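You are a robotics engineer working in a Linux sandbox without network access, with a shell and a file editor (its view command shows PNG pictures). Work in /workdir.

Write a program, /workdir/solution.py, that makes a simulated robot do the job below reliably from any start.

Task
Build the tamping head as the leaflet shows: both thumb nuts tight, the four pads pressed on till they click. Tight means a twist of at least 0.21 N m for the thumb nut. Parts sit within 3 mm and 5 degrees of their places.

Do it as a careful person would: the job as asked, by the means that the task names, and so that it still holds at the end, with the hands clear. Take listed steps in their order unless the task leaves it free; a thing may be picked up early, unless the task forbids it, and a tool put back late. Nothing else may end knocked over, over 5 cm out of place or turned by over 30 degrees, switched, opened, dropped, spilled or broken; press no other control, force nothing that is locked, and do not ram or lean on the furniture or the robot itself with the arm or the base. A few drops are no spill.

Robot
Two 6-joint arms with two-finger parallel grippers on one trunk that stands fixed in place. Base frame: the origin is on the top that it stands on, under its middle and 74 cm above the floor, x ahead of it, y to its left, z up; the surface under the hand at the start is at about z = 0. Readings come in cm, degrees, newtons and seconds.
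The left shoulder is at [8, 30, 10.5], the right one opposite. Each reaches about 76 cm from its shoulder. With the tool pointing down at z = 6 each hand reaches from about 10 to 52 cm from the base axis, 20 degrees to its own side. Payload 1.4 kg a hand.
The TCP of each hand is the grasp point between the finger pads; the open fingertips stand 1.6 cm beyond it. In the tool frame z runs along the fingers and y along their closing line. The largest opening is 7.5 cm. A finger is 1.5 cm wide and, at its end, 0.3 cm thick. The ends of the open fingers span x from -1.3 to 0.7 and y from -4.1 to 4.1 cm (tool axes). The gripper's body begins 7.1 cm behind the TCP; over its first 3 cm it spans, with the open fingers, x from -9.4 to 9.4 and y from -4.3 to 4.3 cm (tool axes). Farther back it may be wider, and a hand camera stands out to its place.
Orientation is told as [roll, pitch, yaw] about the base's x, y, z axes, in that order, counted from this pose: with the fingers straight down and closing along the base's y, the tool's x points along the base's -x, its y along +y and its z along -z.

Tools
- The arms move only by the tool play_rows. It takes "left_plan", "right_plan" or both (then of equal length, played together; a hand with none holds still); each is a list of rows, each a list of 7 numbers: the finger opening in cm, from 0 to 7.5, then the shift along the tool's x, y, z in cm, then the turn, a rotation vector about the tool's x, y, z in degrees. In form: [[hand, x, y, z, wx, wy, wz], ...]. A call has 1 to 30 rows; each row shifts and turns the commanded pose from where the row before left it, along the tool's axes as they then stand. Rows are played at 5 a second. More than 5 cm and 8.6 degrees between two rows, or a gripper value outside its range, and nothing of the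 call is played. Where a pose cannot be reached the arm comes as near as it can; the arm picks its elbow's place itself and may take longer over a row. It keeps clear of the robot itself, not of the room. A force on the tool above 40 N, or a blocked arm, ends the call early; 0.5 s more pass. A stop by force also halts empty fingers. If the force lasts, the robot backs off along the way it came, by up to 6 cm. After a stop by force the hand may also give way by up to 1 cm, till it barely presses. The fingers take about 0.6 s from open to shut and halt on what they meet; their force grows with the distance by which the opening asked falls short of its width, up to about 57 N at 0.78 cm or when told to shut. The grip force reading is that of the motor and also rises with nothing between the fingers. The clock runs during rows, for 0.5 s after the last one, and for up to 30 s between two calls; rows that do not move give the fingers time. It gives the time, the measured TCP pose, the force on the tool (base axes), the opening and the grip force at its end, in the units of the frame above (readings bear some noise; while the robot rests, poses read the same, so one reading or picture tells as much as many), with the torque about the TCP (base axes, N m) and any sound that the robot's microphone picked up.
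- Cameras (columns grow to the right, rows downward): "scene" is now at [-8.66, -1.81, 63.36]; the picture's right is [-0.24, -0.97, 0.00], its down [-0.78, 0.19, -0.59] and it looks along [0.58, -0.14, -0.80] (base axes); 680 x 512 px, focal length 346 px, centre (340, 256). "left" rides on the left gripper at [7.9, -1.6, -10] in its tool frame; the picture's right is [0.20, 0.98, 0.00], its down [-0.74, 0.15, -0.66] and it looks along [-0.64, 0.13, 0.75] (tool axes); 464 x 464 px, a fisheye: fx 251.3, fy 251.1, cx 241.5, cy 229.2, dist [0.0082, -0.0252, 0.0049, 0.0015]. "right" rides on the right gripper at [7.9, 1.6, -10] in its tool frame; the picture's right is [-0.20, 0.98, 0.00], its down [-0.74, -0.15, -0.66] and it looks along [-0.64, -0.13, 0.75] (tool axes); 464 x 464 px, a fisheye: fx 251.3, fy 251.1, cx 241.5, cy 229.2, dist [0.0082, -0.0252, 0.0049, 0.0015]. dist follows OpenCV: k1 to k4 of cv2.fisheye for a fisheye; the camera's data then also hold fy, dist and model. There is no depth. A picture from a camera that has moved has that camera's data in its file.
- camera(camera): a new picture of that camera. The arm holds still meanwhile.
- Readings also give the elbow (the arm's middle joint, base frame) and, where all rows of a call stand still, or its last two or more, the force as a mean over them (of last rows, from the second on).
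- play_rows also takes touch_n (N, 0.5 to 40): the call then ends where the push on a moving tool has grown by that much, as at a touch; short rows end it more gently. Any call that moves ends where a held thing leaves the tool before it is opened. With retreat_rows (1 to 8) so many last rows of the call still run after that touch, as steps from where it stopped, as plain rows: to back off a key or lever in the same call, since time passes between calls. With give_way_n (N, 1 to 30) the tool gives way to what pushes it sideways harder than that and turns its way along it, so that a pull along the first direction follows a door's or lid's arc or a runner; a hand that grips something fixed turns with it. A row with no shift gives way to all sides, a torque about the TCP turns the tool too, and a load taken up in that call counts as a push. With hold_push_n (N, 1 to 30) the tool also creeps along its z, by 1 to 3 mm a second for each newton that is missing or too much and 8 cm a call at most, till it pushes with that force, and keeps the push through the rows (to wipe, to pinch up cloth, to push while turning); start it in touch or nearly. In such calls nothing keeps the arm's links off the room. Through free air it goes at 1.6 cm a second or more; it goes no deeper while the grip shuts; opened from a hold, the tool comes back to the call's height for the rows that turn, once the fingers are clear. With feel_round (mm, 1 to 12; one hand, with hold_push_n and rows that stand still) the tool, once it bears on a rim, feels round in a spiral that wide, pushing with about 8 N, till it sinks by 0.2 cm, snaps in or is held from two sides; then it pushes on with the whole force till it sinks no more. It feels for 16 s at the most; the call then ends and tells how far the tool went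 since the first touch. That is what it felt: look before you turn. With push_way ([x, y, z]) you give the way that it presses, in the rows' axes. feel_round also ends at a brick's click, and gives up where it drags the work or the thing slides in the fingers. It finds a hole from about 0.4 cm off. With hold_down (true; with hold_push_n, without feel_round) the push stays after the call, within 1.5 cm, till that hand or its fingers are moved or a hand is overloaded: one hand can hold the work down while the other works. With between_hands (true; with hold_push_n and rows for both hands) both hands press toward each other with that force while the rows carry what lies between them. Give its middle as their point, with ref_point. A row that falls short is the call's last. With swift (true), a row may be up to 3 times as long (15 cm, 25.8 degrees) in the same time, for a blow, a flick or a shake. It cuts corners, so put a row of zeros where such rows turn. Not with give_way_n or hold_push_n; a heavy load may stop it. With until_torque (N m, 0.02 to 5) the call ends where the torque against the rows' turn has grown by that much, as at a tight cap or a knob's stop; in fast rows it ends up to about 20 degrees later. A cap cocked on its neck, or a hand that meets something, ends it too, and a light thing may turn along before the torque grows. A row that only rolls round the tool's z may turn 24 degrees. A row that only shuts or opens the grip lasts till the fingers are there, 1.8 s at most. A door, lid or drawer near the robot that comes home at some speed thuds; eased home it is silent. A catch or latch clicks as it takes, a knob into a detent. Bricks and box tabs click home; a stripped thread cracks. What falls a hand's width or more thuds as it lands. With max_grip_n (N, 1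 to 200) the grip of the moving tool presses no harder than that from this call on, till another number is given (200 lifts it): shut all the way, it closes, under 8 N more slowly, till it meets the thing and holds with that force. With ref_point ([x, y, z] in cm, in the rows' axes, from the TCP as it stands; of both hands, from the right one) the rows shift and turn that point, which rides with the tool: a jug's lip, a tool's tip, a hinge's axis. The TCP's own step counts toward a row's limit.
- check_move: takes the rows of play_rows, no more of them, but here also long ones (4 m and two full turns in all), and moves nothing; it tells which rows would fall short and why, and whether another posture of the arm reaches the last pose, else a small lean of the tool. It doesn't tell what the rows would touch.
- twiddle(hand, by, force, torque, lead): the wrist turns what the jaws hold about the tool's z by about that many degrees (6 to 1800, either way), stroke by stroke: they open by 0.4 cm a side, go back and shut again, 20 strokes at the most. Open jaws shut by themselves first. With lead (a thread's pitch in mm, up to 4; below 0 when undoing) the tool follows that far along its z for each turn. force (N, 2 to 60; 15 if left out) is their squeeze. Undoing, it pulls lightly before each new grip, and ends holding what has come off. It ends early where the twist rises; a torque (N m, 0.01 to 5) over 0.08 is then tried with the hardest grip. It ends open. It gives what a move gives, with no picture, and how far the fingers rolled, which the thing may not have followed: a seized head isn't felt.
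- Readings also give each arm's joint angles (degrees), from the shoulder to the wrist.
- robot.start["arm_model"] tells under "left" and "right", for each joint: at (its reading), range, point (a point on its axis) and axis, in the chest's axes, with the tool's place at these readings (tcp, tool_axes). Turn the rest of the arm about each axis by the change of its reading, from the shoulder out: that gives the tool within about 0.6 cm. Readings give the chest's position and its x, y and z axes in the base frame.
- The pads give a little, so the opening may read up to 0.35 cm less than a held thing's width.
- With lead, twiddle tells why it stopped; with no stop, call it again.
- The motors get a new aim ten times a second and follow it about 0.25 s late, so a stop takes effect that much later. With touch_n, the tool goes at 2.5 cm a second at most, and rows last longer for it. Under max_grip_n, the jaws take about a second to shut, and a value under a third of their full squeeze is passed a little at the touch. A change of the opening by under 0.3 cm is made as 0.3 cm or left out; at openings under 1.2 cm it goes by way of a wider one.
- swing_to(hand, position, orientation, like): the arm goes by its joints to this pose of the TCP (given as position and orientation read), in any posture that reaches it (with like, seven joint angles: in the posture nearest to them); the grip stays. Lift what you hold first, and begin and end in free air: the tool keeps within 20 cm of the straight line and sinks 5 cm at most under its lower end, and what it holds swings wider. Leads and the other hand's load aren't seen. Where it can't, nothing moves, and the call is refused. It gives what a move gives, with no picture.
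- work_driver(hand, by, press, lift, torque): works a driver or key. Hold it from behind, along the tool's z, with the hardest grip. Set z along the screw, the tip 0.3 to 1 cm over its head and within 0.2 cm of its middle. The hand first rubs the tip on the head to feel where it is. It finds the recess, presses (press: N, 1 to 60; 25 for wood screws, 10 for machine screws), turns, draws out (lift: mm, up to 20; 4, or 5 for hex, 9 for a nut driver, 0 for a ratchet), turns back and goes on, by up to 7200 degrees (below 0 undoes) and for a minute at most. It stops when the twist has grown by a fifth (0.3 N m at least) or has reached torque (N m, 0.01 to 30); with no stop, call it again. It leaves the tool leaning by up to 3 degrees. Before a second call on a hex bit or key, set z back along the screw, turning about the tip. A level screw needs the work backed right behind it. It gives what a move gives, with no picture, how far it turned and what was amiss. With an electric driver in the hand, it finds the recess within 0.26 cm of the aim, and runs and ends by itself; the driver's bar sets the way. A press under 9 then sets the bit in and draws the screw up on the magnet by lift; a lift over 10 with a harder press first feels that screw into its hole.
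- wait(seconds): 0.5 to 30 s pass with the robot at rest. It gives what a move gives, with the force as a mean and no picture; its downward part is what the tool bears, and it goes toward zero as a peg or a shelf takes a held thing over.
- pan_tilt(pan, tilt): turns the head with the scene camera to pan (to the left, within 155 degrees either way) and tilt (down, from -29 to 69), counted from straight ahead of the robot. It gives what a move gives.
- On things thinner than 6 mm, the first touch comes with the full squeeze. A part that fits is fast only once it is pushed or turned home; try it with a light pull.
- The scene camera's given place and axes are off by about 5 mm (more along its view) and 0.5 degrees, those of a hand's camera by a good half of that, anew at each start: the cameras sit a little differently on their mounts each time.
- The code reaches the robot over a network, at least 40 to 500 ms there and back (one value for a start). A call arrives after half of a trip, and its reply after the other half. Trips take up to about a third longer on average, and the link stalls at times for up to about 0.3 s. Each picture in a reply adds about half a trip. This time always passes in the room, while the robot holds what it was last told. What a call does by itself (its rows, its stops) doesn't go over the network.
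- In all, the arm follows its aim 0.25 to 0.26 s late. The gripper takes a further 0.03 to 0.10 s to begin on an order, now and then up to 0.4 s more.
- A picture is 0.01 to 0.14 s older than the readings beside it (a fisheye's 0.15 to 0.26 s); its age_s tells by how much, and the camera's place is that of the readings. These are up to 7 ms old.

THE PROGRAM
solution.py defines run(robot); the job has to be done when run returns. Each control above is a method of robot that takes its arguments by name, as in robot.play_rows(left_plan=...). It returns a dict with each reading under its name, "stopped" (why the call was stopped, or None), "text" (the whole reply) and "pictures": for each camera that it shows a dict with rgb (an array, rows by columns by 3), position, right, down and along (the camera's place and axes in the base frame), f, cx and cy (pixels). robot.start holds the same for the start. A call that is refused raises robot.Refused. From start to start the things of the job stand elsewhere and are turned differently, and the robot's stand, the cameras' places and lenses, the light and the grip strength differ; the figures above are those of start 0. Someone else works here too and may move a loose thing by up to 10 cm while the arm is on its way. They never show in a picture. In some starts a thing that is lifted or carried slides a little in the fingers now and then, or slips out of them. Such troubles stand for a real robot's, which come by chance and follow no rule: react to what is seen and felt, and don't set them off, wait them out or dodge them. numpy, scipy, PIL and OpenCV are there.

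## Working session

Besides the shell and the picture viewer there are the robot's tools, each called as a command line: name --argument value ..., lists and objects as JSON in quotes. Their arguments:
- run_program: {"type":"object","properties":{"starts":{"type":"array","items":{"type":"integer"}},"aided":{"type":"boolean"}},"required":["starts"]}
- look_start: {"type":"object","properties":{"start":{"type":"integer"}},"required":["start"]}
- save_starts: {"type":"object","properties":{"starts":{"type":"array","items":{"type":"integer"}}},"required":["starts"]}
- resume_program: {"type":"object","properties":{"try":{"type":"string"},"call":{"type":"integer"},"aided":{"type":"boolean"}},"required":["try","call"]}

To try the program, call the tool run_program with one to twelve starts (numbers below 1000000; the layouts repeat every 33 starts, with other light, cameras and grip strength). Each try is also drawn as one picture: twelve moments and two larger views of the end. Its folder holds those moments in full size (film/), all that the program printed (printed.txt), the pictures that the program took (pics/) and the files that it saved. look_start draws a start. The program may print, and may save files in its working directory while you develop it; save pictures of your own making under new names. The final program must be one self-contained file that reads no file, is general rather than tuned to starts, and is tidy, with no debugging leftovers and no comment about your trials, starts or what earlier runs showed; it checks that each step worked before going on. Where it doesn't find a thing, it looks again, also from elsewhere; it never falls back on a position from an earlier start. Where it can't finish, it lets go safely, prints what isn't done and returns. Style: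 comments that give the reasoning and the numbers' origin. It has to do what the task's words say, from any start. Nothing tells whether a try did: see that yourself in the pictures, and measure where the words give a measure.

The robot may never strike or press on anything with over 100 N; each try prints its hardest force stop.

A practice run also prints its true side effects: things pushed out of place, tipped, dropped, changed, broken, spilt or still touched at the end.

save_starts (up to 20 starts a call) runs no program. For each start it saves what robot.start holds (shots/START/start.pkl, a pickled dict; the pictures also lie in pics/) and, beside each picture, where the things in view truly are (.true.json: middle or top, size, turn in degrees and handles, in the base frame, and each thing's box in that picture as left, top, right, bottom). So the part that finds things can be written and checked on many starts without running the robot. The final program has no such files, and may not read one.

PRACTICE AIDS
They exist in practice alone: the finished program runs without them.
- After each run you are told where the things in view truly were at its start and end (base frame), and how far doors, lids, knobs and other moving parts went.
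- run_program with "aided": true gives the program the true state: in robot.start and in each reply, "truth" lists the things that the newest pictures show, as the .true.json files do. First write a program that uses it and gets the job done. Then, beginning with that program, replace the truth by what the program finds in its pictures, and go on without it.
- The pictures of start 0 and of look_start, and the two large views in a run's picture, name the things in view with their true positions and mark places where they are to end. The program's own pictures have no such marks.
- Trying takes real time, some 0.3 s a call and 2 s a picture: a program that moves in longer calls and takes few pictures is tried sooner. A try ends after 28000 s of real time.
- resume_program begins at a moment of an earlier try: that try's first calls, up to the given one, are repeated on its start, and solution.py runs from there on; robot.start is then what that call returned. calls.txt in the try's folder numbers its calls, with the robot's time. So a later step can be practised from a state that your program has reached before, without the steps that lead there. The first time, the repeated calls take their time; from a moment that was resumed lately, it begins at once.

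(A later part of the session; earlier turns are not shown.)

```bash
cd /workdir && sed -n 28,105p src/4_linkage.py; cat src/8_bench.py
```

```text
        turn = turns(self.axes[joint], angles)
        return pose(turn, self.points[joint] - turn @ self.points[joint])

    def links(self, joints):
        """How each link is moved from where the model has it."""
        angles = np.moveaxis(joints - self.rest, -1, 0)
        return list(itertools.accumulate((self.link(i, angles[i]) for i in range(6)), np.matmul))

    def place(self, joints):
        return self.links(joints)[-1] @ self.tool

    def hinges(self, joints):
        """A point on each joint's axis, and the axes."""
        links = np.stack(self.links(joints), -3)
        return rotated(links[..., :3, :3], self.points) + links[..., :3, 3], rotated(links[..., :3, :3], self.axes)

    def levers(self, joints, point):
        """The cm that a point riding with the tool moves for a radian of each joint."""
        points, axes = self.hinges(joints)
        return np.cross(axes, point[..., None, :] - points)

    def loads(self, joints):
        """The weight's torque on each joint (N m), taking some 10 N at the elbow, the wrist and the hand."""
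        points, axes = self.hinges(joints)
        hand = (self.place(joints) @ shift(-3.5, 0, -8))[..., :3, 3]
        total = 0
        for last, weight, point in ((1, 11, points[..., 2, :]), (2, 9, points[..., 3, :]), (5, 11, hand)):
            sink = -np.cross(axes, point[..., None, :] - points)[..., 2] / 100
            total = total + weight * sink * (np.arange(6) <= last)
        return total

    def swivel_to(self, point):
        """The first joint's angle that turns the arm towards a point."""
        return self.rest[0] + angle_about(self.axes[0], np.cross(self.axes[1], Z), point - self.points[0])

    def solve(self, tool):
        """The joint angles for a tool pose, with the elbow up; NaN where it is too far."""
        pitch, (shoulder, elbow, knuckle) = self.axes[1], self.points[1:4]
        moved = tool @ inv(self.tool)
        wrist = rotated(moved[..., :3, :3], self.wrist) + moved[..., :3, 3]
        swivel = self.swivel_to(wrist) - self.rest[0]
        moved = self.link(0, -swivel) @ moved
        wrist = rotated(moved[..., :3, :3], self.wrist) + moved[..., :3, 3]
        pointing = rotated(moved[..., :3, :3], self.axes[5])
        at_rest = angle_about(self.axes[4], pitch, self.axes[5])
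        tilt = np.sign(at_rest) * np.degrees(np.arccos(np.clip(pointing @ pitch, -1, 1))) - at_rest
        total = angle_about(pitch, turns(self.axes[4], tilt) @ self.axes[5], pointing)
        reach = wrist + turns(pitch, total) @ (knuckle - self.wrist) - shoulder
        upper, fore = elbow - shoulder, knuckle - elbow
        cosine = (length(reach) ** 2 - upper @ upper - fore @ fore) / (2 * length(upper) * length(fore))
        bend = np.degrees(np.arccos(np.where(abs(cosine) <= 1, cosine, np.nan))) - angle_about(pitch, upper, fore)
        lift = angle_about(pitch, upper + turns(pitch, bend) @ fore, reach)
        unrolled = turns(pitch, total) @ turns(self.axes[4], tilt)
        roll = angle_about(pointing, unrolled @ self.tool[:3, 0], moved[..., :3, :3] @ self.tool[:3, 0])
        joints = self.rest + np.stack([swivel, lift, bend, total - lift - bend, tilt, roll], -1)
        middle = (self.low + self.high) / 2
        return middle + wrap(joints - middle)

    def swung_up(self, joints, point, height):
        """A posture turned at the shoulder alone, so that a point riding with the tool rises by height."""
        return joints + SHOULDER * np.degrees(height / self.levers(joints, point)[..., 1, 2:])

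    def above(self, tool, height):
        """The joint angles for the pose straight above a tool pose; at full stretch, swung up from it."""
        joints = self.solve(shift(z=height) @ tool)
        stretched = ~(joints[..., 2] > self.straight + 15)
        if stretched.any():
            joints[stretched] = self.swung_up(self.solve(tool[stretched]), tool[stretched][:, :3, 3], height)
        return joints

    def leeway(self, joints):
        """Degrees to the nearest end of a joint's range. A straight elbow and a tool that points
        sideways are singular, so those ranges count as shorter."""
        low = np.maximum(self.low + (0, 0, 0, 0, 25, 0), np.where(np.arange(6) == 2, self.straight + 4, -np.inf))
        spare = np.minimum(joints - low, self.high - joints - (0, 0, 0, 0, 25, 0))
        return np.nan_to_num(spare.min(-1), nan=-90)




# ---------------------------------------------------------------------------- the bench

PARTS = {BARREL: 4, ROD: 4, PLATE: 1, NUT: 2, PAD: 4}
FURNITURE = {LEAFLET: 1, CARTON: 3, HOLDER: 1}
# How far the arms are swung outward (at first they are only drawn up), and the head's pans and tilts.
SURVEY = [(None, [(0, 50), (-45, 60), (45, 60)]), (-20, [(-80, 60), (80, 60)]), (40, [(-30, 45), (30, 45)])]
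NOOKS = [(42, 45, 0), (15, 48, 0), (-2, 12, 0), (50, 14, 0), (24, 14, 0)]  # where a hand looks, on its own side
SURE = 0.8  # a thing in plain sight scores about 1, and look-alikes stay under this


def standing(thing, doubt):
    """The covariance of a thing that stands flat on the mat."""
    return deviations(doubt, doubt, 0.02, 0.1, 0.1, 2.5 * doubt if thing.kind.symmetry else 0.01)


def upright(frame, z=None):
    return pose((0, 0, heading(frame[:3, 0])), (*frame[:2, 3], frame[2, 3] if z is None else z))


def stock(sightings, wanted, least, known):
    """The likeliest things among sightings from several views, each at the mean of its places."""
    things = []
    for score, thing in sorted(sightings, key=lambda sighting: -sighting[0]):
        if score < least or sum(other.kind is thing.kind for other in things) >= wanted.get(thing.kind, 0):
            continue
        twins = [other.place for other_score, other in sightings
                 if other.kind is thing.kind and other_score > 0.9 * score and length(other.place - thing.place) < 3]
        thing = Thing(thing.kind, pose(thing.frame[:3, :3], np.mean(twins, 0)))
        if not any(clash(thing, other) for other in things + known):
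            things.append(thing)
    return things


class Bench:
    """What stands where, and how the arms get about between it."""

    def __init__(self, robot):
        self.robot = robot
        self.arms = [SeeingArm(robot, side) for side in ('left', 'right')]
        self.furniture = []
        self.loose = []  # parts on the mat
        self.fitted = []  # parts on the manifold, in its frame
        self.stood = []  # places where parts have been taken from the mat
        self.mislaid = False  # whether a part has gone from where it was known to be

    def other(self, arm):
        return self.arms[arm is self.arms[0]]

    def work(self):
        return [Thing(MANIFOLD, np.eye(4))] + self.fitted

    def work_solids(self, arm, without=None):
        work = [] if arm.manifold is None else self.work()
        return [solid for thing in work if thing is not without for solid in thing.solids(arm.manifold)]

    def loose_solids(self, without=None):
        return [solid for thing in self.loose if thing is not without for solid in thing.solids()]

    def fixtures(self, arm, without=None):
        """All that is in an arm's way, but for the moving links of the other one."""
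        return (self.loose_solids(without) + self.work_solids(arm, without) + ROBOT + [foot(self.other(arm))]
                + [solid for thing in self.furniture for solid in thing.solids()])

    def obstacles(self, arm, without=None):
        other = self.other(arm)
        return self.fixtures(arm, without) + arm_solids(other, other.joints)

    # ---- getting about

    def travel(self, arm, goal):
        if not arm.follow(route(arm, goal, self.obstacles(arm))):
            raise Trouble(f'the {arm.side} arm was stopped on its way')

    def park(self, arm, outward=15, solids=()):
        """Stows an arm, swung about so far outward as the room allows."""
        shoulder = arm.linkage.points[0]
        postures = np.tile(STOWED, (25, 1))
        postures[:, 0] = arm.joints[0]
        if outward is not None:
            postures[:, 0] = arm.linkage.swivel_to(shoulder + turns(Z, np.sign(shoulder[1]) * outward) @ X)
        aside = np.arange(-12, 13) * 7.5
        postures[:, 0] += aside
        gaps = clearance(arm.balls(postures, WIDE_OPEN, arm.held), self.obstacles(arm) + list(solids))
        goal = postures[np.argmax(gaps - abs(aside) / 100)]
        if abs(goal - arm.joints).max() > 6:
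            self.travel(arm, goal)

    def make_room(self, arm, joints):
        """Parks the other arm where it leaves room for a posture of this one."""
        self.park(self.other(arm), solids=arm_solids(arm, joints))

    # ---- looking from the head

    def lacking(self):
        """How many parts of each kind are neither fitted nor in a hand."""
        placed = self.fitted + [arm.held for arm in self.arms if arm.held]
        return {kind: count - sum(thing.kind is kind for thing in placed) for kind, count in PARTS.items()}

    def unfound(self):
        return [kind for kind, count in self.lacking().items() if count > sum(thing.kind is kind for thing in self.loose)]

    def head_view(self, pan, tilt):
        self.robot.pan_tilt(pan=pan, tilt=tilt)
        view = View(self.robot.camera(camera='scene')['pictures']['scene'])
        view.blockers = MAST
        return view

    def survey(self):
        """Finds the loose parts, and the first time all else. Where one is missed, the arms may have hidden it."""
        first, sightings, self.mislaid = self.arms[0].manifold is None, [], False
        kinds = [kind for kind, count in self.lacking().items() if count] + ([MANIFOLD, *FURNITURE] if first else [])
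        for outward, looks in SURVEY:
            for arm in self.arms:
                self.park(arm, outward)
            for pan, tilt in looks:
                view = self.head_view(pan, tilt)
                view.blockers = MAST + ([] if first else self.work_solids(self.arms[0]))
                sightings += spot(view, kinds, (35, 0), 65)
            if first:  # the leaflet faces the robot from beyond the parts
                sightings = [(score, thing) for score, thing in sightings
                             if thing.kind is not LEAFLET or inv(thing.frame)[1, 3] < -25]
                self.furniture = stock(sightings, FURNITURE, 0.6, [])
                for manifold in stock(sightings, {MANIFOLD: 1}, SURE, []):
                    for arm in self.arms:
                        arm.manifold = manifold.frame
            if self.arms[0].manifold is not None:
                known = self.furniture + [Thing(MANIFOLD, self.arms[0].manifold)]
                self.loose = stock(sightings, self.lacking(), SURE if looks is not SURVEY[-1][1] else 0.4, known)
                print('survey', outward, [k.name for k in self.unfound()], [(t.kind.name, *t.place[:2].round().tolist()) for t in self.furniture])  #DBG
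                if not self.unfound() and any(thing.kind is LEAFLET for thing in self.furniture):
                    return
        if self.arms[0].manifold is None:
            raise Trouble('the manifold is nowhere to be seen')

    def find_manifold(self):
        """Someone may have moved it by up to 10 cm. Both arms then have to look at it anew."""
        for arm in self.arms:
            self.park(arm)
        was = self.arms[0].manifold
        view = self.head_view(float(heading(was[:3, 3] + 15 * X)), 52)
        fits = [view.find(was, joint_outline(self.work()), deviations(distance, distance, 0.4, 0.5, 0.5, 2 * distance))
                for distance in (1.5, 4.5)]
        best = max(fits, key=lambda fit: fit.share)
        print('find manifold', to_step(inv(was) @ best.frame), best.share)  #DBG
        for arm in self.arms:
            arm.calibrated = False
            if best.good(0.4):
                arm.manifold = upright(best.frame, 0)

    # ---- looking from a hand

    def calibrate(self, arm):
        """Shows the manifold to the hand's camera from unlike postures, to learn the arm's errors."""
        arm.loosen(1.0, 1.8)
        arm.opening = WIDE_OPEN
        ends = carry(arm.manifold, box((-15.5, 15.5), [0], [DECK]))
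        self.park(self.other(arm))
        fingers, seen = False, 0
        for joints in lookouts(arm, ends, self.obstacles(arm), 7, (15, 28)):
            self.travel(arm, joints)
            view = arm.look()
            fingers = fingers or arm.sight_fingers(view)
            seen += self.sight_work(arm, view) is not None
        arm.calibrated = fingers and seen >= 4
        print('calibrated', arm.side, fingers, seen, arm.errors[:6], to_step(arm.manifold))  #DBG

    def sight_work(self, arm, view):
        view.blockers = arm.in_the_way() + self.loose_solids() + (arm.held.solids(arm.tool) if arm.held else [])
        return arm.sight_manifold(view, joint_outline(self.work()))

    def refine(self, arm, view, thing, doubt):
        """Finds just where a part stands on the mat. Tells whether it is there, or None if out of sight."""
        view.blockers = (arm.in_the_way() + self.loose_solids(thing) + self.work_solids(arm) + MAST
                         + (arm.held.solids(arm.tool) if arm.held else []))
        if len(view.visible(thing.frame, thing.kind.outline)) < 22:
            return None
        fit = arm.sight(view, thing.frame, thing.kind.outline, standing(thing, doubt))
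        if fit.good():
            thing.frame, thing.doubt = upright(fit.frame), 0.4
        return fit.good()

    def look_around(self, arm, place):
        """Brings the parts around a place up to date, as someone may have moved one. Returns those
        that should be in sight and are not."""
        view = arm.look()
        for thing in self.furniture:
            if thing.kind.outline and thing.solids()[0].distance(place) < 10:
                self.refine(arm, view, thing, thing.doubt)
        around = sorted((thing for thing in self.loose if length((thing.place - place)[:2]) < 15),
                        key=lambda thing: length(thing.place - place))
        gone = [thing for thing in around if self.refine(arm, view, thing, thing.doubt) is False]
        kinds = {thing.kind for thing in gone} | set(self.unfound())
        view.blockers = arm.in_the_way() + self.work_solids(arm) + MAST
        for score, seen in spot(view, kinds, place, 32) if kinds else []:
            known = [thing for thing in self.loose if thing not in gone] + self.furniture + [Thing(MANIFOLD, arm.manifold)]
            if score < 0.5 or any(clash(seen, thing) for thing in known) or not self.refine(arm, view, seen, 0.5):
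                continue
            was = [thing for thing in gone if thing.kind is seen.kind]
            if was:
                thing = min(was, key=lambda thing: length(thing.place - seen.place))
                print('moved', thing.kind.name, thing.place, seen.place)  #DBG
                thing.frame = seen.frame
                gone.remove(thing)
            elif seen.kind in self.unfound():
                self.loose.append(seen)
        return gone

    def search(self, kind):
        """Looks for a part from the head, and failing that from the hands."""
        self.survey()
        for nook, arm in itertools.product(NOOKS, self.arms):
            if any(thing.kind is kind for thing in self.loose):
                return
            place = np.array(nook) * (1, np.sign(arm.linkage.points[0][1]), 1)
            for joints in lookouts(arm, place + 9 * circle(4), self.obstacles(arm), 1, (22, 32)):
                self.travel(arm, joints)
                self.look_around(arm, place)
            self.park(arm)
        if not any(thing.kind is kind for thing in self.loose):
            raise Trouble(f'no {kind.name} is to be seen')
```

```bash
cd /workdir && cat src/8b_handling.py
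```

```text
# ---------------------------------------------------------------------------- handling a part

SOCKET = 1.0  # how deep a pad sits on its rod
# How high over its seat a part first meets what it goes onto.
ENTRY = {BARREL: SPIGOT_TOP - DECK, ROD: BARREL_TOP - SPIGOT_TOP, PLATE: ROD_TOP - BARREL_TOP,
         NUT: STUD_TOP - PLATE_TOP, PAD: SOCKET}
HOVER = 1.6  # cm over the entry at which a part arrives; a long move ends within 1 cm
LIFT = 3.5  # cm over a grasp at which the open fingertips are clear of the part
GRIP = 50  # N
RELAY = 5.0  # the effort that setting a part down and taking it anew counts for
LEAN_COST = np.where((LEANS < -30) | (LEANS > 40), np.inf, ((LEANS - 10) / 20) ** 2)  # the camera sees a seat best at 10


def wide(kind):
    return min(kind.width + 2.6, WIDE_OPEN)


def narrow(kind):
    return kind.width + 1.5


def likeliest(misses):
    """Where to try next, given the offsets that did not go in. The pictures are good to some 0.15 cm,
    and the tightest fit, that of the plate, takes 0.13 cm."""
    steps = np.arange(-0.6, 0.61, 0.03)
    offsets = box(steps, steps, [0])
    chance = np.exp(-0.5 * (length(offsets) / 0.16) ** 2)
    for miss in misses:
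        chance *= 1 - 0.9 * np.exp(-(length(offsets - miss) / 0.15) ** 4)
    return offsets[cv2.GaussianBlur(chance.reshape(len(steps), -1), (0, 0), 2.5).argmax()]


class Handling(Bench):
    """Takes parts, carries them and puts them down."""

    def __init__(self, robot):
        super().__init__(robot)
        self.setbacks = []  # arm, lean and place of each try that failed
        self.attempt = None  # the same for the try that is under way

    # ---- choosing

    def wariness(self, arm, place):
        """By lean, what failed tries at a place add to the effort."""
        return sum((1.0 + 4 * (np.arange(len(LEANS)) == lean) for who, lean, where in self.setbacks
                    if who is arm and length(where - place) < 2.5), np.zeros(len(LEANS)))

    def picking(self, arm, part):
        """By lean and yaw, the effort of taking a part off the mat or putting it there."""
        costs = effort(arm, part.frame @ grips(part.kind), LIFT, narrow(part.kind), self.fixtures(arm, part), 3, False)
        return costs + self.wariness(arm, part.place)[:, None]

    def placing(self, arm, kind, seat):
        """By lean, the effort of putting a part on a seat. It may lie a few degrees off in the hand."""
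        frame = arm.manifold @ seat
        costs = effort(arm, frame @ grips(kind), ENTRY[kind] + HOVER, narrow(kind), self.fixtures(arm), 5)
        return costs.min(1) + LEAN_COST + self.wariness(arm, frame[:3, 3])

    def spots(self, kind, count):
        """Free places for a part. What lies between the robot, the manifold and the parts is surely bench."""
        arm = self.arms[0]
        corners = np.vstack([solid.corners for solid in ROBOT[-2:] + MAST[:1] + self.work_solids(arm)] + self.stood)
        bench = Solid(np.vstack([corners * (1, 1, 0) + z * Z for z in (-9, 9)]))
        places = box(range(8, 50, 2), range(-40, 41, 2), [0])
        frames = pose(turns(Z, np.arange(0, max(kind.symmetry, 1), 15)), places[:, None]).reshape(-1, 4, 4)
        balls = carry(frames, kind.balls[:, :3]), kind.balls[:, 3]
        gaps = clearance(balls, self.fixtures(arm) + [foot(arm)], -9)
        frames = frames[(gaps > min(3.5, 0.8 * gaps.max())) & (bench.distance(balls[0]).max(1) < 3)]
        return [Thing(kind, frame) for frame in np.random.default_rng(0).permutation(frames)[:count]]

    def plan(self, kind, seats):
        """The easiest move: an arm, a loose part, a lean, and the seat's number or else a spot on the
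        mat from which the part can go on with the other arm or another lean."""
        arms = [arm for arm in self.arms if arm.calibrated]
        parts = [thing for thing in self.loose if thing.kind is kind]
        picks = [np.array([self.picking(arm, part).min(1) for part in parts]) for arm in arms]
        places = [np.array([self.placing(arm, kind, seat) for seat in seats]) for arm in arms]
        moves = []

        def offer(arm, costs, target):
            part, lean = np.unravel_index(np.argmin(costs), costs.shape)
            moves.append((costs[part, lean] + 0.3 * (abs(arm.joints - STOWED)[1:].max() < 6), arm, parts[part], lean, target))

        for arm, pick, place in zip(arms, picks, places):
            for number, costs in enumerate(place):
                offer(arm, pick + costs, number)
        if min(move[0] for move in moves) > RELAY + 1:
            for spot in self.spots(kind, 100):
                there = [self.picking(arm, spot).min(1) for arm in arms]
                onward = min((costs + place.min(0)).min() for costs, place in zip(there, places))
                for arm, pick, costs in zip(arms, picks, there):
                    offer(arm, pick + costs + onward + RELAY, spot)
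        cost, *move = min(moves, key=lambda move: move[0])
        if cost == np.inf:
            raise Trouble(f'no arm can get a {kind.name} to its place')
        print('plan', kind.name, '%.1f' % cost, move[0].side, move[1].place[:2], LEANS[move[2]], move[3] if isinstance(move[3], int) else move[3].place)  #DBG
        return move

    def easiest(self, arm, costs, tools):
        """Of tool poses with their efforts, the number of the best one that is not far to turn to."""
        if costs.min() == np.inf:
            raise Trouble(f'the {arm.side} hand cannot get there')
        return np.argmin(costs + np.nan_to_num(abs(arm.linkage.solve(tools)[:, 5] - arm.joints[5])) / 400)

    # ---- taking

    def track(self, arm, part, tool):
        """Looks at a part from above a tool pose, to see that it is still about there."""
        place = part.place
        self.travel(arm, overlook(arm, tool, self.obstacles(arm)))
        if part in self.look_around(arm, place):
            self.loose.remove(part)
            self.mislaid = True
            raise Trouble(f'a {part.kind.name} is not where it was')
        if length(part.place - place) > 4:
            raise Trouble(f'a {part.kind.name} has been moved')

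    def opening_for(self, arm, kind, joints, without=None):
        """The fingers open wide for a part, unless its neighbours are close."""
        gap = room(arm, joints, arm.balls(joints, wide(kind)), self.fixtures(arm, without), -9, wide(kind))
        return wide(kind) if gap.min() > 0.7 else narrow(kind)

    def pick(self, arm, part, lean):
        kind = part.kind
        self.attempt = arm, lean, part.place

        def best_grip():
            choice = grips(kind)[lean]
            return choice[self.easiest(arm, self.picking(arm, part)[lean], part.frame @ choice)]

        tool = part.frame @ best_grip()
        self.make_room(arm, arm.linkage.solve(tool))
        arm.opening = wide(kind)
        self.track(arm, part, tool)
        grip = best_grip()
        arm.anchor()
        postures = np.array([arm.linkage.solve(part.frame @ grip), arm.linkage.above(part.frame @ grip, LIFT)])
        arm.opening = self.opening_for(arm, kind, postures, part)
        self.travel(arm, postures[1])
        span = 10.0 if kind.symmetry else 0.0
        for doubt, within in (part.doubt, 0.3), (0.15, 0.1):
            if not self.refine(arm, arm.look(), part, doubt):
                self.rise(arm, 2.5)
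                self.track(arm, part, tool)
                raise Trouble(f'a {kind.name} is not between the fingers')
            arm.settle(part.frame @ grip, PINCH, 1.0, within, span)
        height = carry(part.frame @ grip, PINCH)[2]  # away from the manifold the arm may misjudge the mat's height by 0.5 cm
        for _ in range(3):
            arm.lower(PINCH, height)
            if abs(carry(arm.tool, PINCH)[2] - height) < 0.17:
                break
        arm.set_opening(0, max_grip_n=GRIP)
        if abs(arm.gap - kind.width + 0.12) > 0.35:
            raise Trouble(f'the fingers did not close on a {kind.name}')
        self.loose.remove(part)
        self.stood.append(part.place)
        # The fingers square the part up, save along their faces.
        step = to_step(inv(arm.tool) @ part.frame @ grip)
        arm.held = Thing(kind, to_pose(step * (1, 0, 1, 0, 1, 0)) @ inv(grip))
        print('  picked', step, arm.gap, self.robot.n)  #DBG
        self.sight_held(arm, arm.look())
        self.rise(arm, LIFT)

    def check_hold(self, arm):
        if arm.gap < arm.held.kind.width - 0.7:
            raise Trouble(f'a {arm.held.kind.name} has slipped out of the hand')

    def sight_held(self, arm, view):
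        """Finds how the part lies in the hand. It can only slide and turn along the fingers' faces."""
        self.check_hold(arm)
        held = arm.held
        view.blockers = arm.in_the_way() + self.work_solids(arm) + self.loose_solids()
        closing = np.outer(*[held.frame[1, :3]] * 2)
        lever = np.eye(6)
        lever[:3, 3:] = np.radians(np.cross(np.eye(3), carry(inv(held.frame), PINCH)))
        for slide, turn in (0.2, 2.0), (0.6, 8.0):
            spread = np.zeros((6, 6))
            spread[:3, :3] = 0.04 ** 2 * closing + slide ** 2 * (np.eye(3) - closing)
            spread[3:, 3:] = turn ** 2 * closing + 0.4 ** 2 * (np.eye(3) - closing)
            fit = arm.sight(view, arm.tool @ held.frame, held.kind.outline, lever @ spread @ lever.T, in_hand=True)
            print('  held', to_step(inv(arm.tool @ held.frame) @ fit.frame), '%.2f %d' % (fit.share, fit.count))  #DBG
            if fit.good():
                held.frame = inv(arm.tool) @ fit.frame
                return True
        return False

    def rise(self, arm, height):
        """Lifts the hand straight up, or by the shoulder where that is out of reach."""
        try:
            arm.glide(shift(z=height) @ arm.tool)
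        except Trouble:
            arm.lower(PINCH, carry(arm.tool, PINCH)[2] + height)

    # ---- putting

    def aim(self, arm):
        """Looks at the part in the hand and at the manifold. Returns the manifold's pose."""
        view = arm.look()
        self.sight_held(arm, view)
        old = arm.manifold  #DBG
        seen = self.sight_work(arm, view)
        print('  work', None if seen is None else to_step(inv(old) @ seen), '%.2f %d' % (view.rec['fits'][-1]['share'], view.rec['fits'][-1]['count']))  #DBG
        return seen

    def bring(self, arm, seat):
        """Carries the held part over a seat. Returns the seat, turned as suits the arm."""
        kind, lift = arm.held.kind, ENTRY[arm.held.kind] + HOVER
        seats = seat @ spins(kind)
        tools = arm.manifold @ seats @ inv(arm.held.frame)
        best = self.easiest(arm, effort(arm, tools, lift, narrow(kind), self.fixtures(arm), 1.5), tools)
        # The plate would hide the rods, so it first stops beside them, on the side away from the camera.
        for aside in (5, 2.5, 0) if kind is PLATE else (0,):
            joints = arm.linkage.solve(shift(z=lift) @ tools[best] @ shift(y=-aside * np.sign(arm.mount[1, 3])))
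            if arm.linkage.leeway(joints - arm.errors[:6]) > 1.5:
                break
        self.make_room(arm, joints)
        self.travel(arm, joints)
        return seats[best]

    def height(self, arm, goal):
        return (arm.tool @ arm.held.frame)[2, 3] - goal[2, 3]

    def enter(self, arm, seat, misses):
        """Tries to get the held part started on its seat. Returns its goal as found, or None. Barrels and rods
        stand loose and tip at a push from the side, so it only dips straight down, and lifts to try again."""
        held, entry = arm.held, ENTRY[arm.held.kind]
        span = 7.0 if held.kind.symmetry else 0.0
        seen = self.aim(arm)
        if seen is None:
            self.find_manifold()
            raise Trouble('the manifold is not where it was')
        arm.settle(shift(z=entry) @ seen @ seat @ inv(held.frame), held.place, 0.8, 0.3, span)
        again = None if held.kind is PLATE else self.aim(arm)  # the plate now hides the manifold
        goal = (seen if again is None else again) @ seat
        for _ in range(6):
            offset = likeliest(misses)
            ok = arm.settle(shift(*offset + entry * Z) @ goal @ inv(held.frame), held.place, 0.8, 0.07, span)
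            for _ in range(2):  # again if it was friction that stopped the shoulder
                arm.lower(held.place, goal[2, 3] + entry - 0.9, free=False)
                if self.height(arm, goal) < entry - 0.5 or arm.pressing() > 0.5:
                    break
            self.check_hold(arm)
            landed = (carry(arm.tool, held.place) - goal[:3, 3]) * (1, 1, 0)
            print('  dip', ok, offset[:2], landed[:2], 'z %.2f press %.2f' % (self.height(arm, goal) - entry, arm.pressing()), to_step(inv(goal) @ arm.tool @ held.frame)[3:], self.robot.n)  #DBG
            misses.append(offset)
            if self.height(arm, goal) < entry - 0.45:
                # The plate may have dragged the rods aside, or they may have led it.
                return shift(*((landed + offset) / 2 if held.kind is PLATE else landed)) @ goal
            arm.lower(held.place, goal[2, 3] + entry + 0.9)
        return None

    def sink(self, arm, goal):
        """Lowers the held part onto its goal in short steps, so that a jam meets little force.
        Tells whether it got there."""
        stalls = 0
        while (before := self.height(arm, goal)) > 0.15 and stalls < 2:
            arm.glide(shift(z=max(before - 1.2, -0.35)) @ goal @ inv(arm.held.frame), 0.4, free=False)
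            stalls = stalls + 1 if self.height(arm, goal) > before - 0.2 else 0
            print('  sink', to_step(inv(goal) @ arm.tool @ arm.held.frame))  #DBG
        return self.height(arm, goal) < 0.45

    def let_go(self, arm):
        kind = arm.held.kind
        arm.relax()
        arm.set_opening(self.opening_for(arm, kind, arm.joints[None]))
        arm.held = None
        self.rise(arm, LIFT)

    def set_down(self, arm, spot):
        """Stands the held part on a free spot of the mat."""
        kind = spot.kind
        frames = spot.frame @ spins(kind)
        tools = frames @ inv(arm.held.frame)
        best = self.easiest(arm, effort(arm, tools, LIFT, narrow(kind), self.fixtures(arm), 1.5), tools)
        self.make_room(arm, arm.linkage.solve(tools[best]))
        self.travel(arm, overlook(arm, tools[best], self.obstacles(arm)))
        self.look_around(arm, spot.place)
        if clearance((carry(spot.frame, kind.balls[:, :3]), kind.balls[:, 3]), self.loose_solids(), -9) < 1.5:
            raise Trouble('a spot on the mat is no longer free')
        self.travel(arm, arm.linkage.solve(shift(z=LIFT) @ tools[best]))
        self.sight_held(arm, arm.look())
        arm.glide(shift(z=1.3) @ frames[best] @ inv(arm.held.frame), 0.5)
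        while (before := self.height(arm, frames[best])) > -1.2:  # down till the mat bears it
            arm.glide(shift(z=before - 0.8) @ frames[best] @ inv(arm.held.frame), 0.4, free=False)
            print('  down', to_step(inv(frames[best]) @ arm.tool @ arm.held.frame), arm.pressing())  #DBG
            if self.height(arm, frames[best]) > before - 0.25:
                break
        part = Thing(kind, upright(arm.tool @ arm.held.frame, 0), 0.5)
        self.let_go(arm)
        self.loose.append(part)
```

```bash
cd /workdir && cat src/9_job.py; cat e1.py tail.py build.sh; cat cal2.py
```

```text
# ---------------------------------------------------------------------------- the job

THREAD = 0.125  # cm for each turn (M8)
NUT_START = 0.75  # how high over the plate a nut comes to rest on its stud, unturned
NUT_PINCH = 1.2
NUT_OPENING = 4.5
STROKE_STEP = 8  # degrees
# The twist as read: 0.21 N m are asked for, the wrist's friction adds 0.07, and readings scatter by 0.1.
TIGHT = 0.42


class Job(Handling):

    def fit(self, kind, seats):
        """Fits a part of this kind on one of the seats, and strikes that off the list."""
        for _ in range(4):
            if self.mislaid or not any(thing.kind is kind for thing in self.loose):
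                self.search(kind)
            self.calibrate_arms()
            arm, part, lean, target = self.plan(kind, seats)
            self.pick(arm, part, lean)
            if not isinstance(target, Thing):
                self.attempt = arm, lean, carry(arm.manifold, seats[target][:3, 3])
                self.join(arm, seats[target])
                del seats[target]
                mark(self, '%s%d' % (kind.name[-3:], len(seats)))  #DBG
                return
            self.attempt = arm, lean, target.place
            self.set_down(arm, target)
        raise Trouble(f'a {kind.name} does not get within reach of its place')

    def join(self, arm, seat):
        kind, misses = arm.held.kind, []
        for _ in range(4):
            goal = self.enter(arm, self.bring(arm, seat), misses)
            if goal is None:
                continue
            if kind is NUT or (self.press if kind is PAD else self.sink)(arm, goal):
                break
            self.rise(arm, ENTRY[kind] + HOVER - self.height(arm, goal))
        else:
            raise Trouble(f'a {kind.name} does not go home')
        self.let_go(arm)
        part = Thing(kind, shift(z=NUT_START * (kind is NUT)) @ seat)
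        self.fitted.append(part)
        self.inspect(arm, part)

    def inspect(self, arm, part):
        """The step from where a fitted part should be to where it is seen, or None."""
        view = arm.look()
        seen = self.sight_work(arm, view)
        frame = (arm.manifold if seen is None else seen) @ part.frame
        view.blockers = arm.in_the_way() + self.work_solids(arm, part)
        fit = view.find(frame, part.kind.outline, deviations(0.2, 0.2, 0.3, 2, 2, 1))
        print('  inspect', seen is not None, to_step(inv(frame) @ fit.frame), '%.2f %d' % (fit.share, fit.count))  #DBG
        return to_step(inv(frame) @ fit.frame) if fit.good(0.4) else None

    def press(self, arm, goal):
        for force in (6, 12, 18, 24, 28, 32):
            command = arm.bearing(carry(arm.tool, arm.held.place), -force * Z)
            arm.steady(list(np.linspace(arm.command, command, 4)[1:]), free=False)
            print('  press', force, to_step(inv(goal) @ arm.tool @ arm.held.frame), arm.reply[arm.side + '_contact_force'])  #DBG
            if 'click' in arm.reply['text']:
                return True
        return False

    # ---- the nuts

    def stroke(self, nut):
        """An arm and its tool poses, in the nut's frame, for the longest clockwise stroke. The wrist's
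        last axis passes beside the fingers, so the whole arm has to circle the stud."""
        leans = np.arange(-10, 41, 10)
        heights = NUT_PINCH + np.maximum(leans, 0) / 80  # a leaning finger's front corner dips towards the plate
        pinches = pose(turns(Y, -leans) @ DOWN, np.outer(heights, Z)) @ shift(0.25, 0, -PINCH[2])
        tools = pose(turns(Z, -np.arange(0, 720, STROKE_STEP))) @ pinches[:, None]
        best = (0,)
        for arm in (arm for arm in self.arms if arm.calibrated):
            frame = arm.manifold @ shift(nut.place[0], 0, PLATE_TOP)
            costs = effort(arm, frame @ tools, NUT_START + 1.6, NUT_OPENING, self.fixtures(arm, nut), 2.5)
            costs += self.wariness(arm, carry(arm.manifold, nut.place))[np.searchsorted(LEANS, leans), None]
            joints = arm.linkage.solve(frame @ tools)
            for lean, cost, row, postures in zip(leans, costs, tools, joints):
                smooth = np.isfinite(cost[:-1] + cost[1:]) & (np.nan_to_num(abs(np.diff(postures, axis=0))).max(1) < 20)
                for first in range(360 // STROKE_STEP):
                    count = np.argmin(np.r_[smooth[first:first + 27], False])
                    if count > 2:
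                        merit = count / (1 + abs(lean) / 80 + cost[first:first + count + 1].mean() / 20)
                        best = max(best, (merit, arm, lean, row[first:first + count + 1]), key=lambda entry: entry[0])
        if not best[0]:
            raise Trouble('no arm can turn a thumb nut')
        print('stroke', best[1].side, best[2], STROKE_STEP * (len(best[3]) - 1), '%.1f' % best[0])  #DBG
        return best[1], best[3]

    def sight_nut(self, arm, nut):
        step = self.inspect(arm, nut)
        if step is None or length(step[:2]) > 0.5:
            raise Trouble('a thumb nut is not to be seen on its stud')
        nut.frame[2, 3] += step[2]

    def reach_nut(self, nut, way):
        """Brings open fingers over a nut. Returns the arm and the tool poses of its stroke."""
        arm, tools = self.stroke(nut)
        tools = tools[::way]
        self.attempt = arm, None, carry(arm.manifold, nut.place)
        hover = arm.linkage.solve(shift(z=1.6) @ arm.manifold @ nut.frame @ tools[0])
        self.make_room(arm, hover)
        arm.opening = NUT_OPENING
        self.travel(arm, hover)
        arm.anchor()
        self.sight_nut(arm, nut)
        arm.settle(arm.manifold @ nut.frame @ tools[0], PINCH, 0.8, 0.2)
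        return arm, tools

    def grip_nut(self, arm, nut, tools, force):
        """Centres the fingers on a nut and shuts them. Returns the postures of the stroke."""
        tools = arm.manifold @ nut.frame @ tools
        pinch = carry(tools[0], PINCH)
        if length((carry(arm.tool, PINCH) - pinch)[:2]) > 0.25:
            arm.settle(tools[0], PINCH, 0, 0.15)
        for _ in range(2):
            if abs(carry(arm.tool, PINCH)[2] - pinch[2]) > 0.22:
                arm.lower(PINCH, pinch[2])
        e = to_step(inv(tools[0]) @ arm.tool)[:3]  #DBG
        arm.set_opening(0, max_grip_n=force)
        print('  grip', force, e, arm.gap, self.robot.n)  #DBG
        if abs(arm.gap - NUT.width + 0.12) > 0.35:
            raise Trouble('the fingers did not close on a thumb nut')
        return arm.linkage.solve(tools)

    def roll(self, arm, nut, path, way):
        """Turns a gripped nut along postures. Returns the twist at their end."""
        commands = arm.lead(path)
        arm.play(commands + commands[-1:] * 2)
        print('    roll', len(path), arm.gap, to_step(inv(arm.linkage.place(path[-1])) @ arm.tool), arm.reply[arm.side + '_wrist_torque'], arm.reply[arm.side + '_contact_force'], (arm.command - arm.reading)[5].round(2))  #DBG
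        if arm.gap < NUT.width - 0.7:
            raise Trouble('the fingers slipped off a thumb nut')
        nut.frame[2, 3] = max(nut.place[2] - way * THREAD * len(path) * STROKE_STEP / 360, PLATE_TOP)
        return arm.reply[arm.side + '_wrist_torque'][2]

    def release_nut(self, arm, nut, back=()):
        """Opens the fingers, and takes them back along these tool poses or else up."""
        arm.relax()
        arm.set_opening(NUT_OPENING)
        if len(back):
            arm.follow(arm.linkage.solve(arm.manifold @ nut.frame @ back))
        else:
            self.rise(arm, 2.0)
            self.sight_nut(arm, nut)
            self.inspect(arm, next(thing for thing in self.fitted if thing.kind is PLATE))  #DBG

    def run_down(self, nut, gap):
        """Runs a nut down till about so much is left between it and the plate."""
        for _ in range(3):
            if nut.place[2] < PLATE_TOP + gap + 0.08:
                return
            arm, tools = self.reach_nut(nut, 1)
            left = int((nut.place[2] - PLATE_TOP - gap) / THREAD * 360 / STROKE_STEP)
            while left > 0:
                count = min(left, len(tools) - 1)
                self.roll(arm, nut, self.grip_nut(arm, nut, tools, 10)[1:count + 1], 1)
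                left -= count
                self.release_nut(arm, nut, tools[count::-1] if left else ())
        raise Trouble('a thumb nut does not go down its stud')

    def ease(self, nut):
        """Turns a tight nut back by some 200 degrees."""
        arm, tools = self.reach_nut(nut, -1)
        left = 200 // STROKE_STEP
        while left > 0:
            count = min(left, len(tools) - 1)
            self.roll(arm, nut, self.grip_nut(arm, nut, tools, 45)[1:count + 1], -1)
            left -= count
            self.release_nut(arm, nut, tools[count::-1] if left else ())

    def tighten(self, nut, grip=30, tight=TIGHT):
        """Turns a nut till it is tight. The grip slips before the thread can strip; as slipping fingers
        soon roll off the nut, the twist is read every few rows."""
        arm, tools = self.reach_nut(nut, 1)
        turned = 0
        while turned < 6 * 360:
            path, stiff = self.grip_nut(arm, nut, tools, grip), 0
            for first in range(1, len(path), 4):
                twist = self.roll(arm, nut, path[first:first + 4], 1)
                if twist > tight:
                    return self.release_nut(arm, nut)
                stiff += twist > 0.25
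                if stiff == 2:
                    if tight > 1: return self.release_nut(arm, nut)  #DBG
                    grip = min(grip + 8, 57)
                    break
            turned += STROKE_STEP * (first + 3)
            self.release_nut(arm, nut, tools[first + 3::-1])
        raise Trouble('a thumb nut does not get tight')

    # ---- the whole

    def recover(self):
        """Gets the hands clear and empty after a step has failed."""
        if self.attempt:
            self.setbacks.append(self.attempt)
        self.attempt = None
        for arm in self.arms:
            if arm.held and arm.gap < arm.held.kind.width - 0.7:
                arm.held = None
            if not arm.held and arm.opening == 0:
                arm.relax()
                arm.set_opening(min(arm.gap + 1.5, WIDE_OPEN))
            for _ in range(4):
                centres, radii = arm.balls(arm.joints, arm.gap, arm.held)
                if clearance((centres, radii), self.loose_solids() + self.work_solids(arm)) < 1.2:
                    self.rise(arm, 1.5)
            if arm.held:
                spots = self.spots(arm.held.kind, 25)
                costs = [effort(arm, spot.frame @ spins(spot.kind) @ inv(arm.held.frame), LIFT, narrow(spot.kind),
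                                self.fixtures(arm), 2.5).min() for spot in spots]
                self.set_down(arm, spots[np.argmin(costs)])

    def persist(self, step, *arguments):
        """Does a step; when it fails, puts things right and takes it up again."""
        for number in itertools.count():
            try:
                if number:
                    self.recover()
                return step(*arguments)
            except Trouble as trouble:
                print('TROUBLE', trouble, self.robot.n, traceback.format_exc().split('\n')[-5].strip()[-40:])  #DBG
                mark(self, 'trouble%d' % self.robot.n)  #DBG
                if number == 7:
                    raise
                print(f'Trying again, as {trouble}.')

    def calibrate_arms(self):
        if not any(arm.calibrated for arm in self.arms):
            for arm in self.arms:
                self.calibrate(arm)
        if not any(arm.calibrated for arm in self.arms):
            self.find_manifold()
            raise Trouble("the hands' cameras do not make out the manifold")

    def get_ready(self):
        for arm in self.arms:
            arm.anchor()
        self.survey()
        for arm in self.arms:
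            if not arm.calibrated:
                self.calibrate(arm)
        mark(self, 'ready')  #DBG

    def fit_all(self, kind, xs, z):
        seats = [shift(x, 0, z) for x in xs]
        while seats:
            self.persist(self.fit, kind, seats)

    def fasten(self):
        """The studs stand outside the barrels, so a nut that is run home alone levers the plate's other
        end up. The second nut finds its stop against the first and is eased off; then they are tightened in turn."""
        first, second = (thing for thing in self.fitted if thing.kind is NUT)
        self.persist(self.run_down, first, 0.22)
        self.persist(self.run_down, second, 0.15)
        mark(self, 'rundown')  #DBG
        self.persist(self.tighten, second)
        self.persist(self.ease, second)
        for nut in first, second, first:
            self.persist(self.tighten, nut)
        mark(self, 'tight')  #DBG
def main(robot):
    job=Job(robot)
    job.persist(job.get_ready)
    for kind,xs,z in ((BARREL,PORTS,DECK),(ROD,PORTS,SPIGOT_TOP),(PLATE,[0],BARREL_TOP),(NUT,STUDS,PLATE_TOP)):
        job.fit_all(kind,xs,z)
    job.fasten()
    try: job.fit_all(PAD,PORTS,ROD_TOP-SOCKET)
    except Trouble: job.recover()
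    if int(robot.start['pictures']['scene']['f']*10)%2:
        nut=next(t for t in job.fitted if t.kind is NUT)
        for g in (38,46,57): print('STRIP TEST',g);job.tighten(nut,g,9)
    for a in job.arms: job.park(a)
    mark(job,'end')


# ======== development harness
import pickle, time, traceback
np.set_printoptions(precision=2, suppress=True, linewidth=170)
LOG = dict(calls=[], views=[], marks={})
KINDS = {k.name: k for k in CUES}
_print = print; _log = open('log.txt', 'w')
def print(*a): _print(*a, file=_log, flush=True)
class Rec:
    def __init__(s, robot): s._r = robot; s.n = 0; s.start = robot.start; s.Refused = robot.Refused
    def __getattr__(s, k):
        f = getattr(s._r, k)
        def g(**kw):
            try: r = f(**kw)
            except s.Refused as e: s.n += 1; print('  #%d %s REFUSED' % (s.n, k), str(e)[:200]); raise
            s.n += 1
            LOG['calls'].append((s.n, k, kw, {a: b for a, b in r.items() if a not in ('pictures', 'truth')}))
            if k == 'camera': s.pic = r['pictures'][kw['camera']]
            if k == 'camera' and kw['camera'] == 'scene': LOG.setdefault('scenes', []).append((s.n, s.pic))
            odd = [l for l in r['text'].split('\n') if l and l.split(':')[0] not in r and 'allow a turn' not in l]
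            if odd and k != 'camera': print('  #%d %s' % (s.n, k), ' | '.join(odd)[:420])
            return r
        return g
_look = SeeingArm.look
def look(self, *a, **k):
    v = _look(self, *a, **k)
    v.rec = dict(n=self.robot.n, side=self.side, pic=self.robot.pic, tool=self.tool, mount=self.mount, gap=self.gap, fits=[],
                 manifold=self.manifold, held=self.held and (self.held.kind.name, self.held.frame))
    LOG['views'].append(v.rec); return v
SeeingArm.look = look
_find = View.find
def find(self, expected, outline, spread):
    f = _find(self, expected, outline, spread)
    if hasattr(self, 'rec'):
        e = self.visible(f.frame, outline); p, n = self.drawn(f.frame, e)
        ok = np.zeros(0, bool)
        if len(e):
            q, st = self.edges_near(p, n, e[:, 9:], 2); ok = (st > 1) & (abs(((q - p) * n).sum(1)) < 1)
        self.rec['fits'].append(dict(name=outline.__name__, camera=self.frame, expected=expected, spread=spread, frame=f.frame, cov=f.covariance, share=f.share, count=f.count, px=p, ok=ok,
                                     blockers=[(b.corners, b.planes) for b in self.blockers]))
    return f
View.find = find
def th(t): return t and (t.kind.name, t.frame.copy(), t.doubt)
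def mark(job, name):
    LOG['marks'][name] = dict(n=job.robot.n, start=job.robot.start, loose=[th(t) for t in job.loose], fitted=[th(t) for t in job.fitted], furniture=[th(t) for t in job.furniture],
        arms=[dict(state=a.state.copy(), spread=a.spread.copy(), manifold=a.manifold, calibrated=a.calibrated, opening=a.opening, command=a.command, reading=a.reading, gap=a.gap, habit=a.habit, held=th(a.held)) for a in job.arms])
    print('MARK', name, 'call', job.robot.n)
def restore(robot, folder, name):
    m = pickle.load(open('/workdir/runs/%s/log.pkl' % folder, 'rb'))['marks'][name]
    robot.resumed = robot.start; robot.start = m['start']; robot.n = m['n']; job = Job(robot); T = lambda t: t and Thing(KINDS[t[0]], *t[1:])
    job.loose, job.fitted, job.furniture = [T(t) for t in m['loose']], [T(t) for t in m['fitted']], [T(t) for t in m['furniture'] if isinstance(t, tuple)]
    for a, d in zip(job.arms, m['arms']):
        a.state[:] = d.pop('state'); d['held'] = T(d['held']); d.pop('band', 0); a.__dict__.update(d)
    return job
def run(robot):
    robot = Rec(robot); t = time.time()
    end = 'ok'
    try: main(robot)
    except Exception as e: print(traceback.format_exc()[-1500:]); end = repr(e)[:100]
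    _print(end, 'last', list(LOG['marks'])[-1:], 'troubles', sum(k.startswith('trou') for k in LOG['marks']), 'real %.0f' % (time.time() - t))
    pickle.dump(LOG, open('log.pkl', 'wb'))
#!/bin/bash
# build.sh -> final solution.py ; build.sh exp.py -> with the dev harness and an experiment
cd /workdir
if [ -n "$1" ]; then cat src/[0-9]*.py tail.py "$@" > solution.py; else cat src/[0-9]*.py | grep -v '#DBG$' > solution.py; fi
python -m py_compile solution.py
from dev import *
from scipy.optimize import least_squares
OUT={'barrel_outline':BARREL,'rod_outline':ROD,'nut_outline':NUT,'pad_outline':PAD}
def data(run,s,h):
    L=load('%s_start%d'%(run,s));T=truth(s%33);M=[t for t in T if t.kind is MANIFOLD][0];m=L['marks']['ready'];r=Fake();r.start=m['start'];arm=SeeingArm(r,h)
    lg=[d for d in lags(L) if d['h']==h];rows=[]
    for v in L['views']:
        if v['side']!=h or v['held']: continue
        d=[d for d in lg if d['n']<v['n']][-1];q=d['q'];pull=np.clip((d['c'][-1]-q)/.15,-1,1)
        for f in v['fits']:
            if f['name']=='outline' and f['share']>.6 and f['count']>80:
                F=M.frame if abs(wrap(heading(f['frame'][:3,0])-heading(M.frame[:3,0])))<90 else M.frame@pose((0,0,180))
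                rows.append((q,pull,inv(f['camera'])@f['frame'],F,1,f['cov']))
            if f['name'] in OUT and f['share']>.75 and f['frame'][2,3]<1.5 and length(f['frame'][:3,3]-v['tool'][:3,3])<8:
                t=min((t for t in T if t.kind is OUT[f['name']]),key=lambda t:length(t.place-f['frame'][:3,3]))
                if length(t.place-f['frame'][:3,3])<2.5: rows.append((q,pull,inv(f['camera'])@f['frame'],t.frame,0,f['cov']))
    return arm,rows,m['arms'][h=='right']
def fit(arm,rows,base):
    Q,P,O,F,ism=[np.array([r[i] for r in rows]) for i in range(5)];ld=arm.linkage.loads(Q)-USUAL_LOADS
    sp=np.r_[ARM_SPREAD,np.array(base)+1e-4,.04,.04,.3]
    def raw(x):
        x=x*sp;cam=to_pose(x[18:24])@arm.linkage.place(Q+x[:6]+x[6:12]*ld-SLACK*P)@arm.stated_mount@to_pose(x[12:18])
        F2=np.where(ism[:,None,None],F@pose((0,0,x[26]),(x[24],x[25],0)),F)
        e=to_step(inv(F2)@cam@O);e[:,3:]*=ism[:,None];return e
    f=lambda x:np.r_[(raw(x)/np.where(ism[:,None],(.08,.08,.08,.6,.25,.25),(.15,.15,.15,1,1,1))).ravel(),x]
    r=least_squares(f,np.zeros(len(sp)),loss='soft_l1');e=raw(r.x)
    return r.x*sp,np.sqrt((e[ism==1]**2).mean(0)),np.sqrt((e[ism==0,:3]**2).mean(0)),r.cost
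if __name__=='__main__':
  for s,h in ((28,'right'),(1,'right'),(24,'left'),(24,'right'),(2,'left'),(22,'right'),(0,'right'),(7,'left'),(5,'left'),(13,'left')):
    arm,rows,a=data('032',s,h);print(s,h,len(rows),sum(r[4] for r in rows))
    for base in ([0]*6,[1.5]*3+[0]*3,[1.5]*3+[1,1,0]):
        x,em,ep,c=fit(arm,rows,base);K=arm.linkage
        print('   %4.0f'%c,x[:6].round(1),'base',x[18:23].round(1),'em',em[:3],'ep',ep,'tcp',(K.place(arm.reading+x[:6])-K.place(arm.reading))[:3,3].round(1))
```

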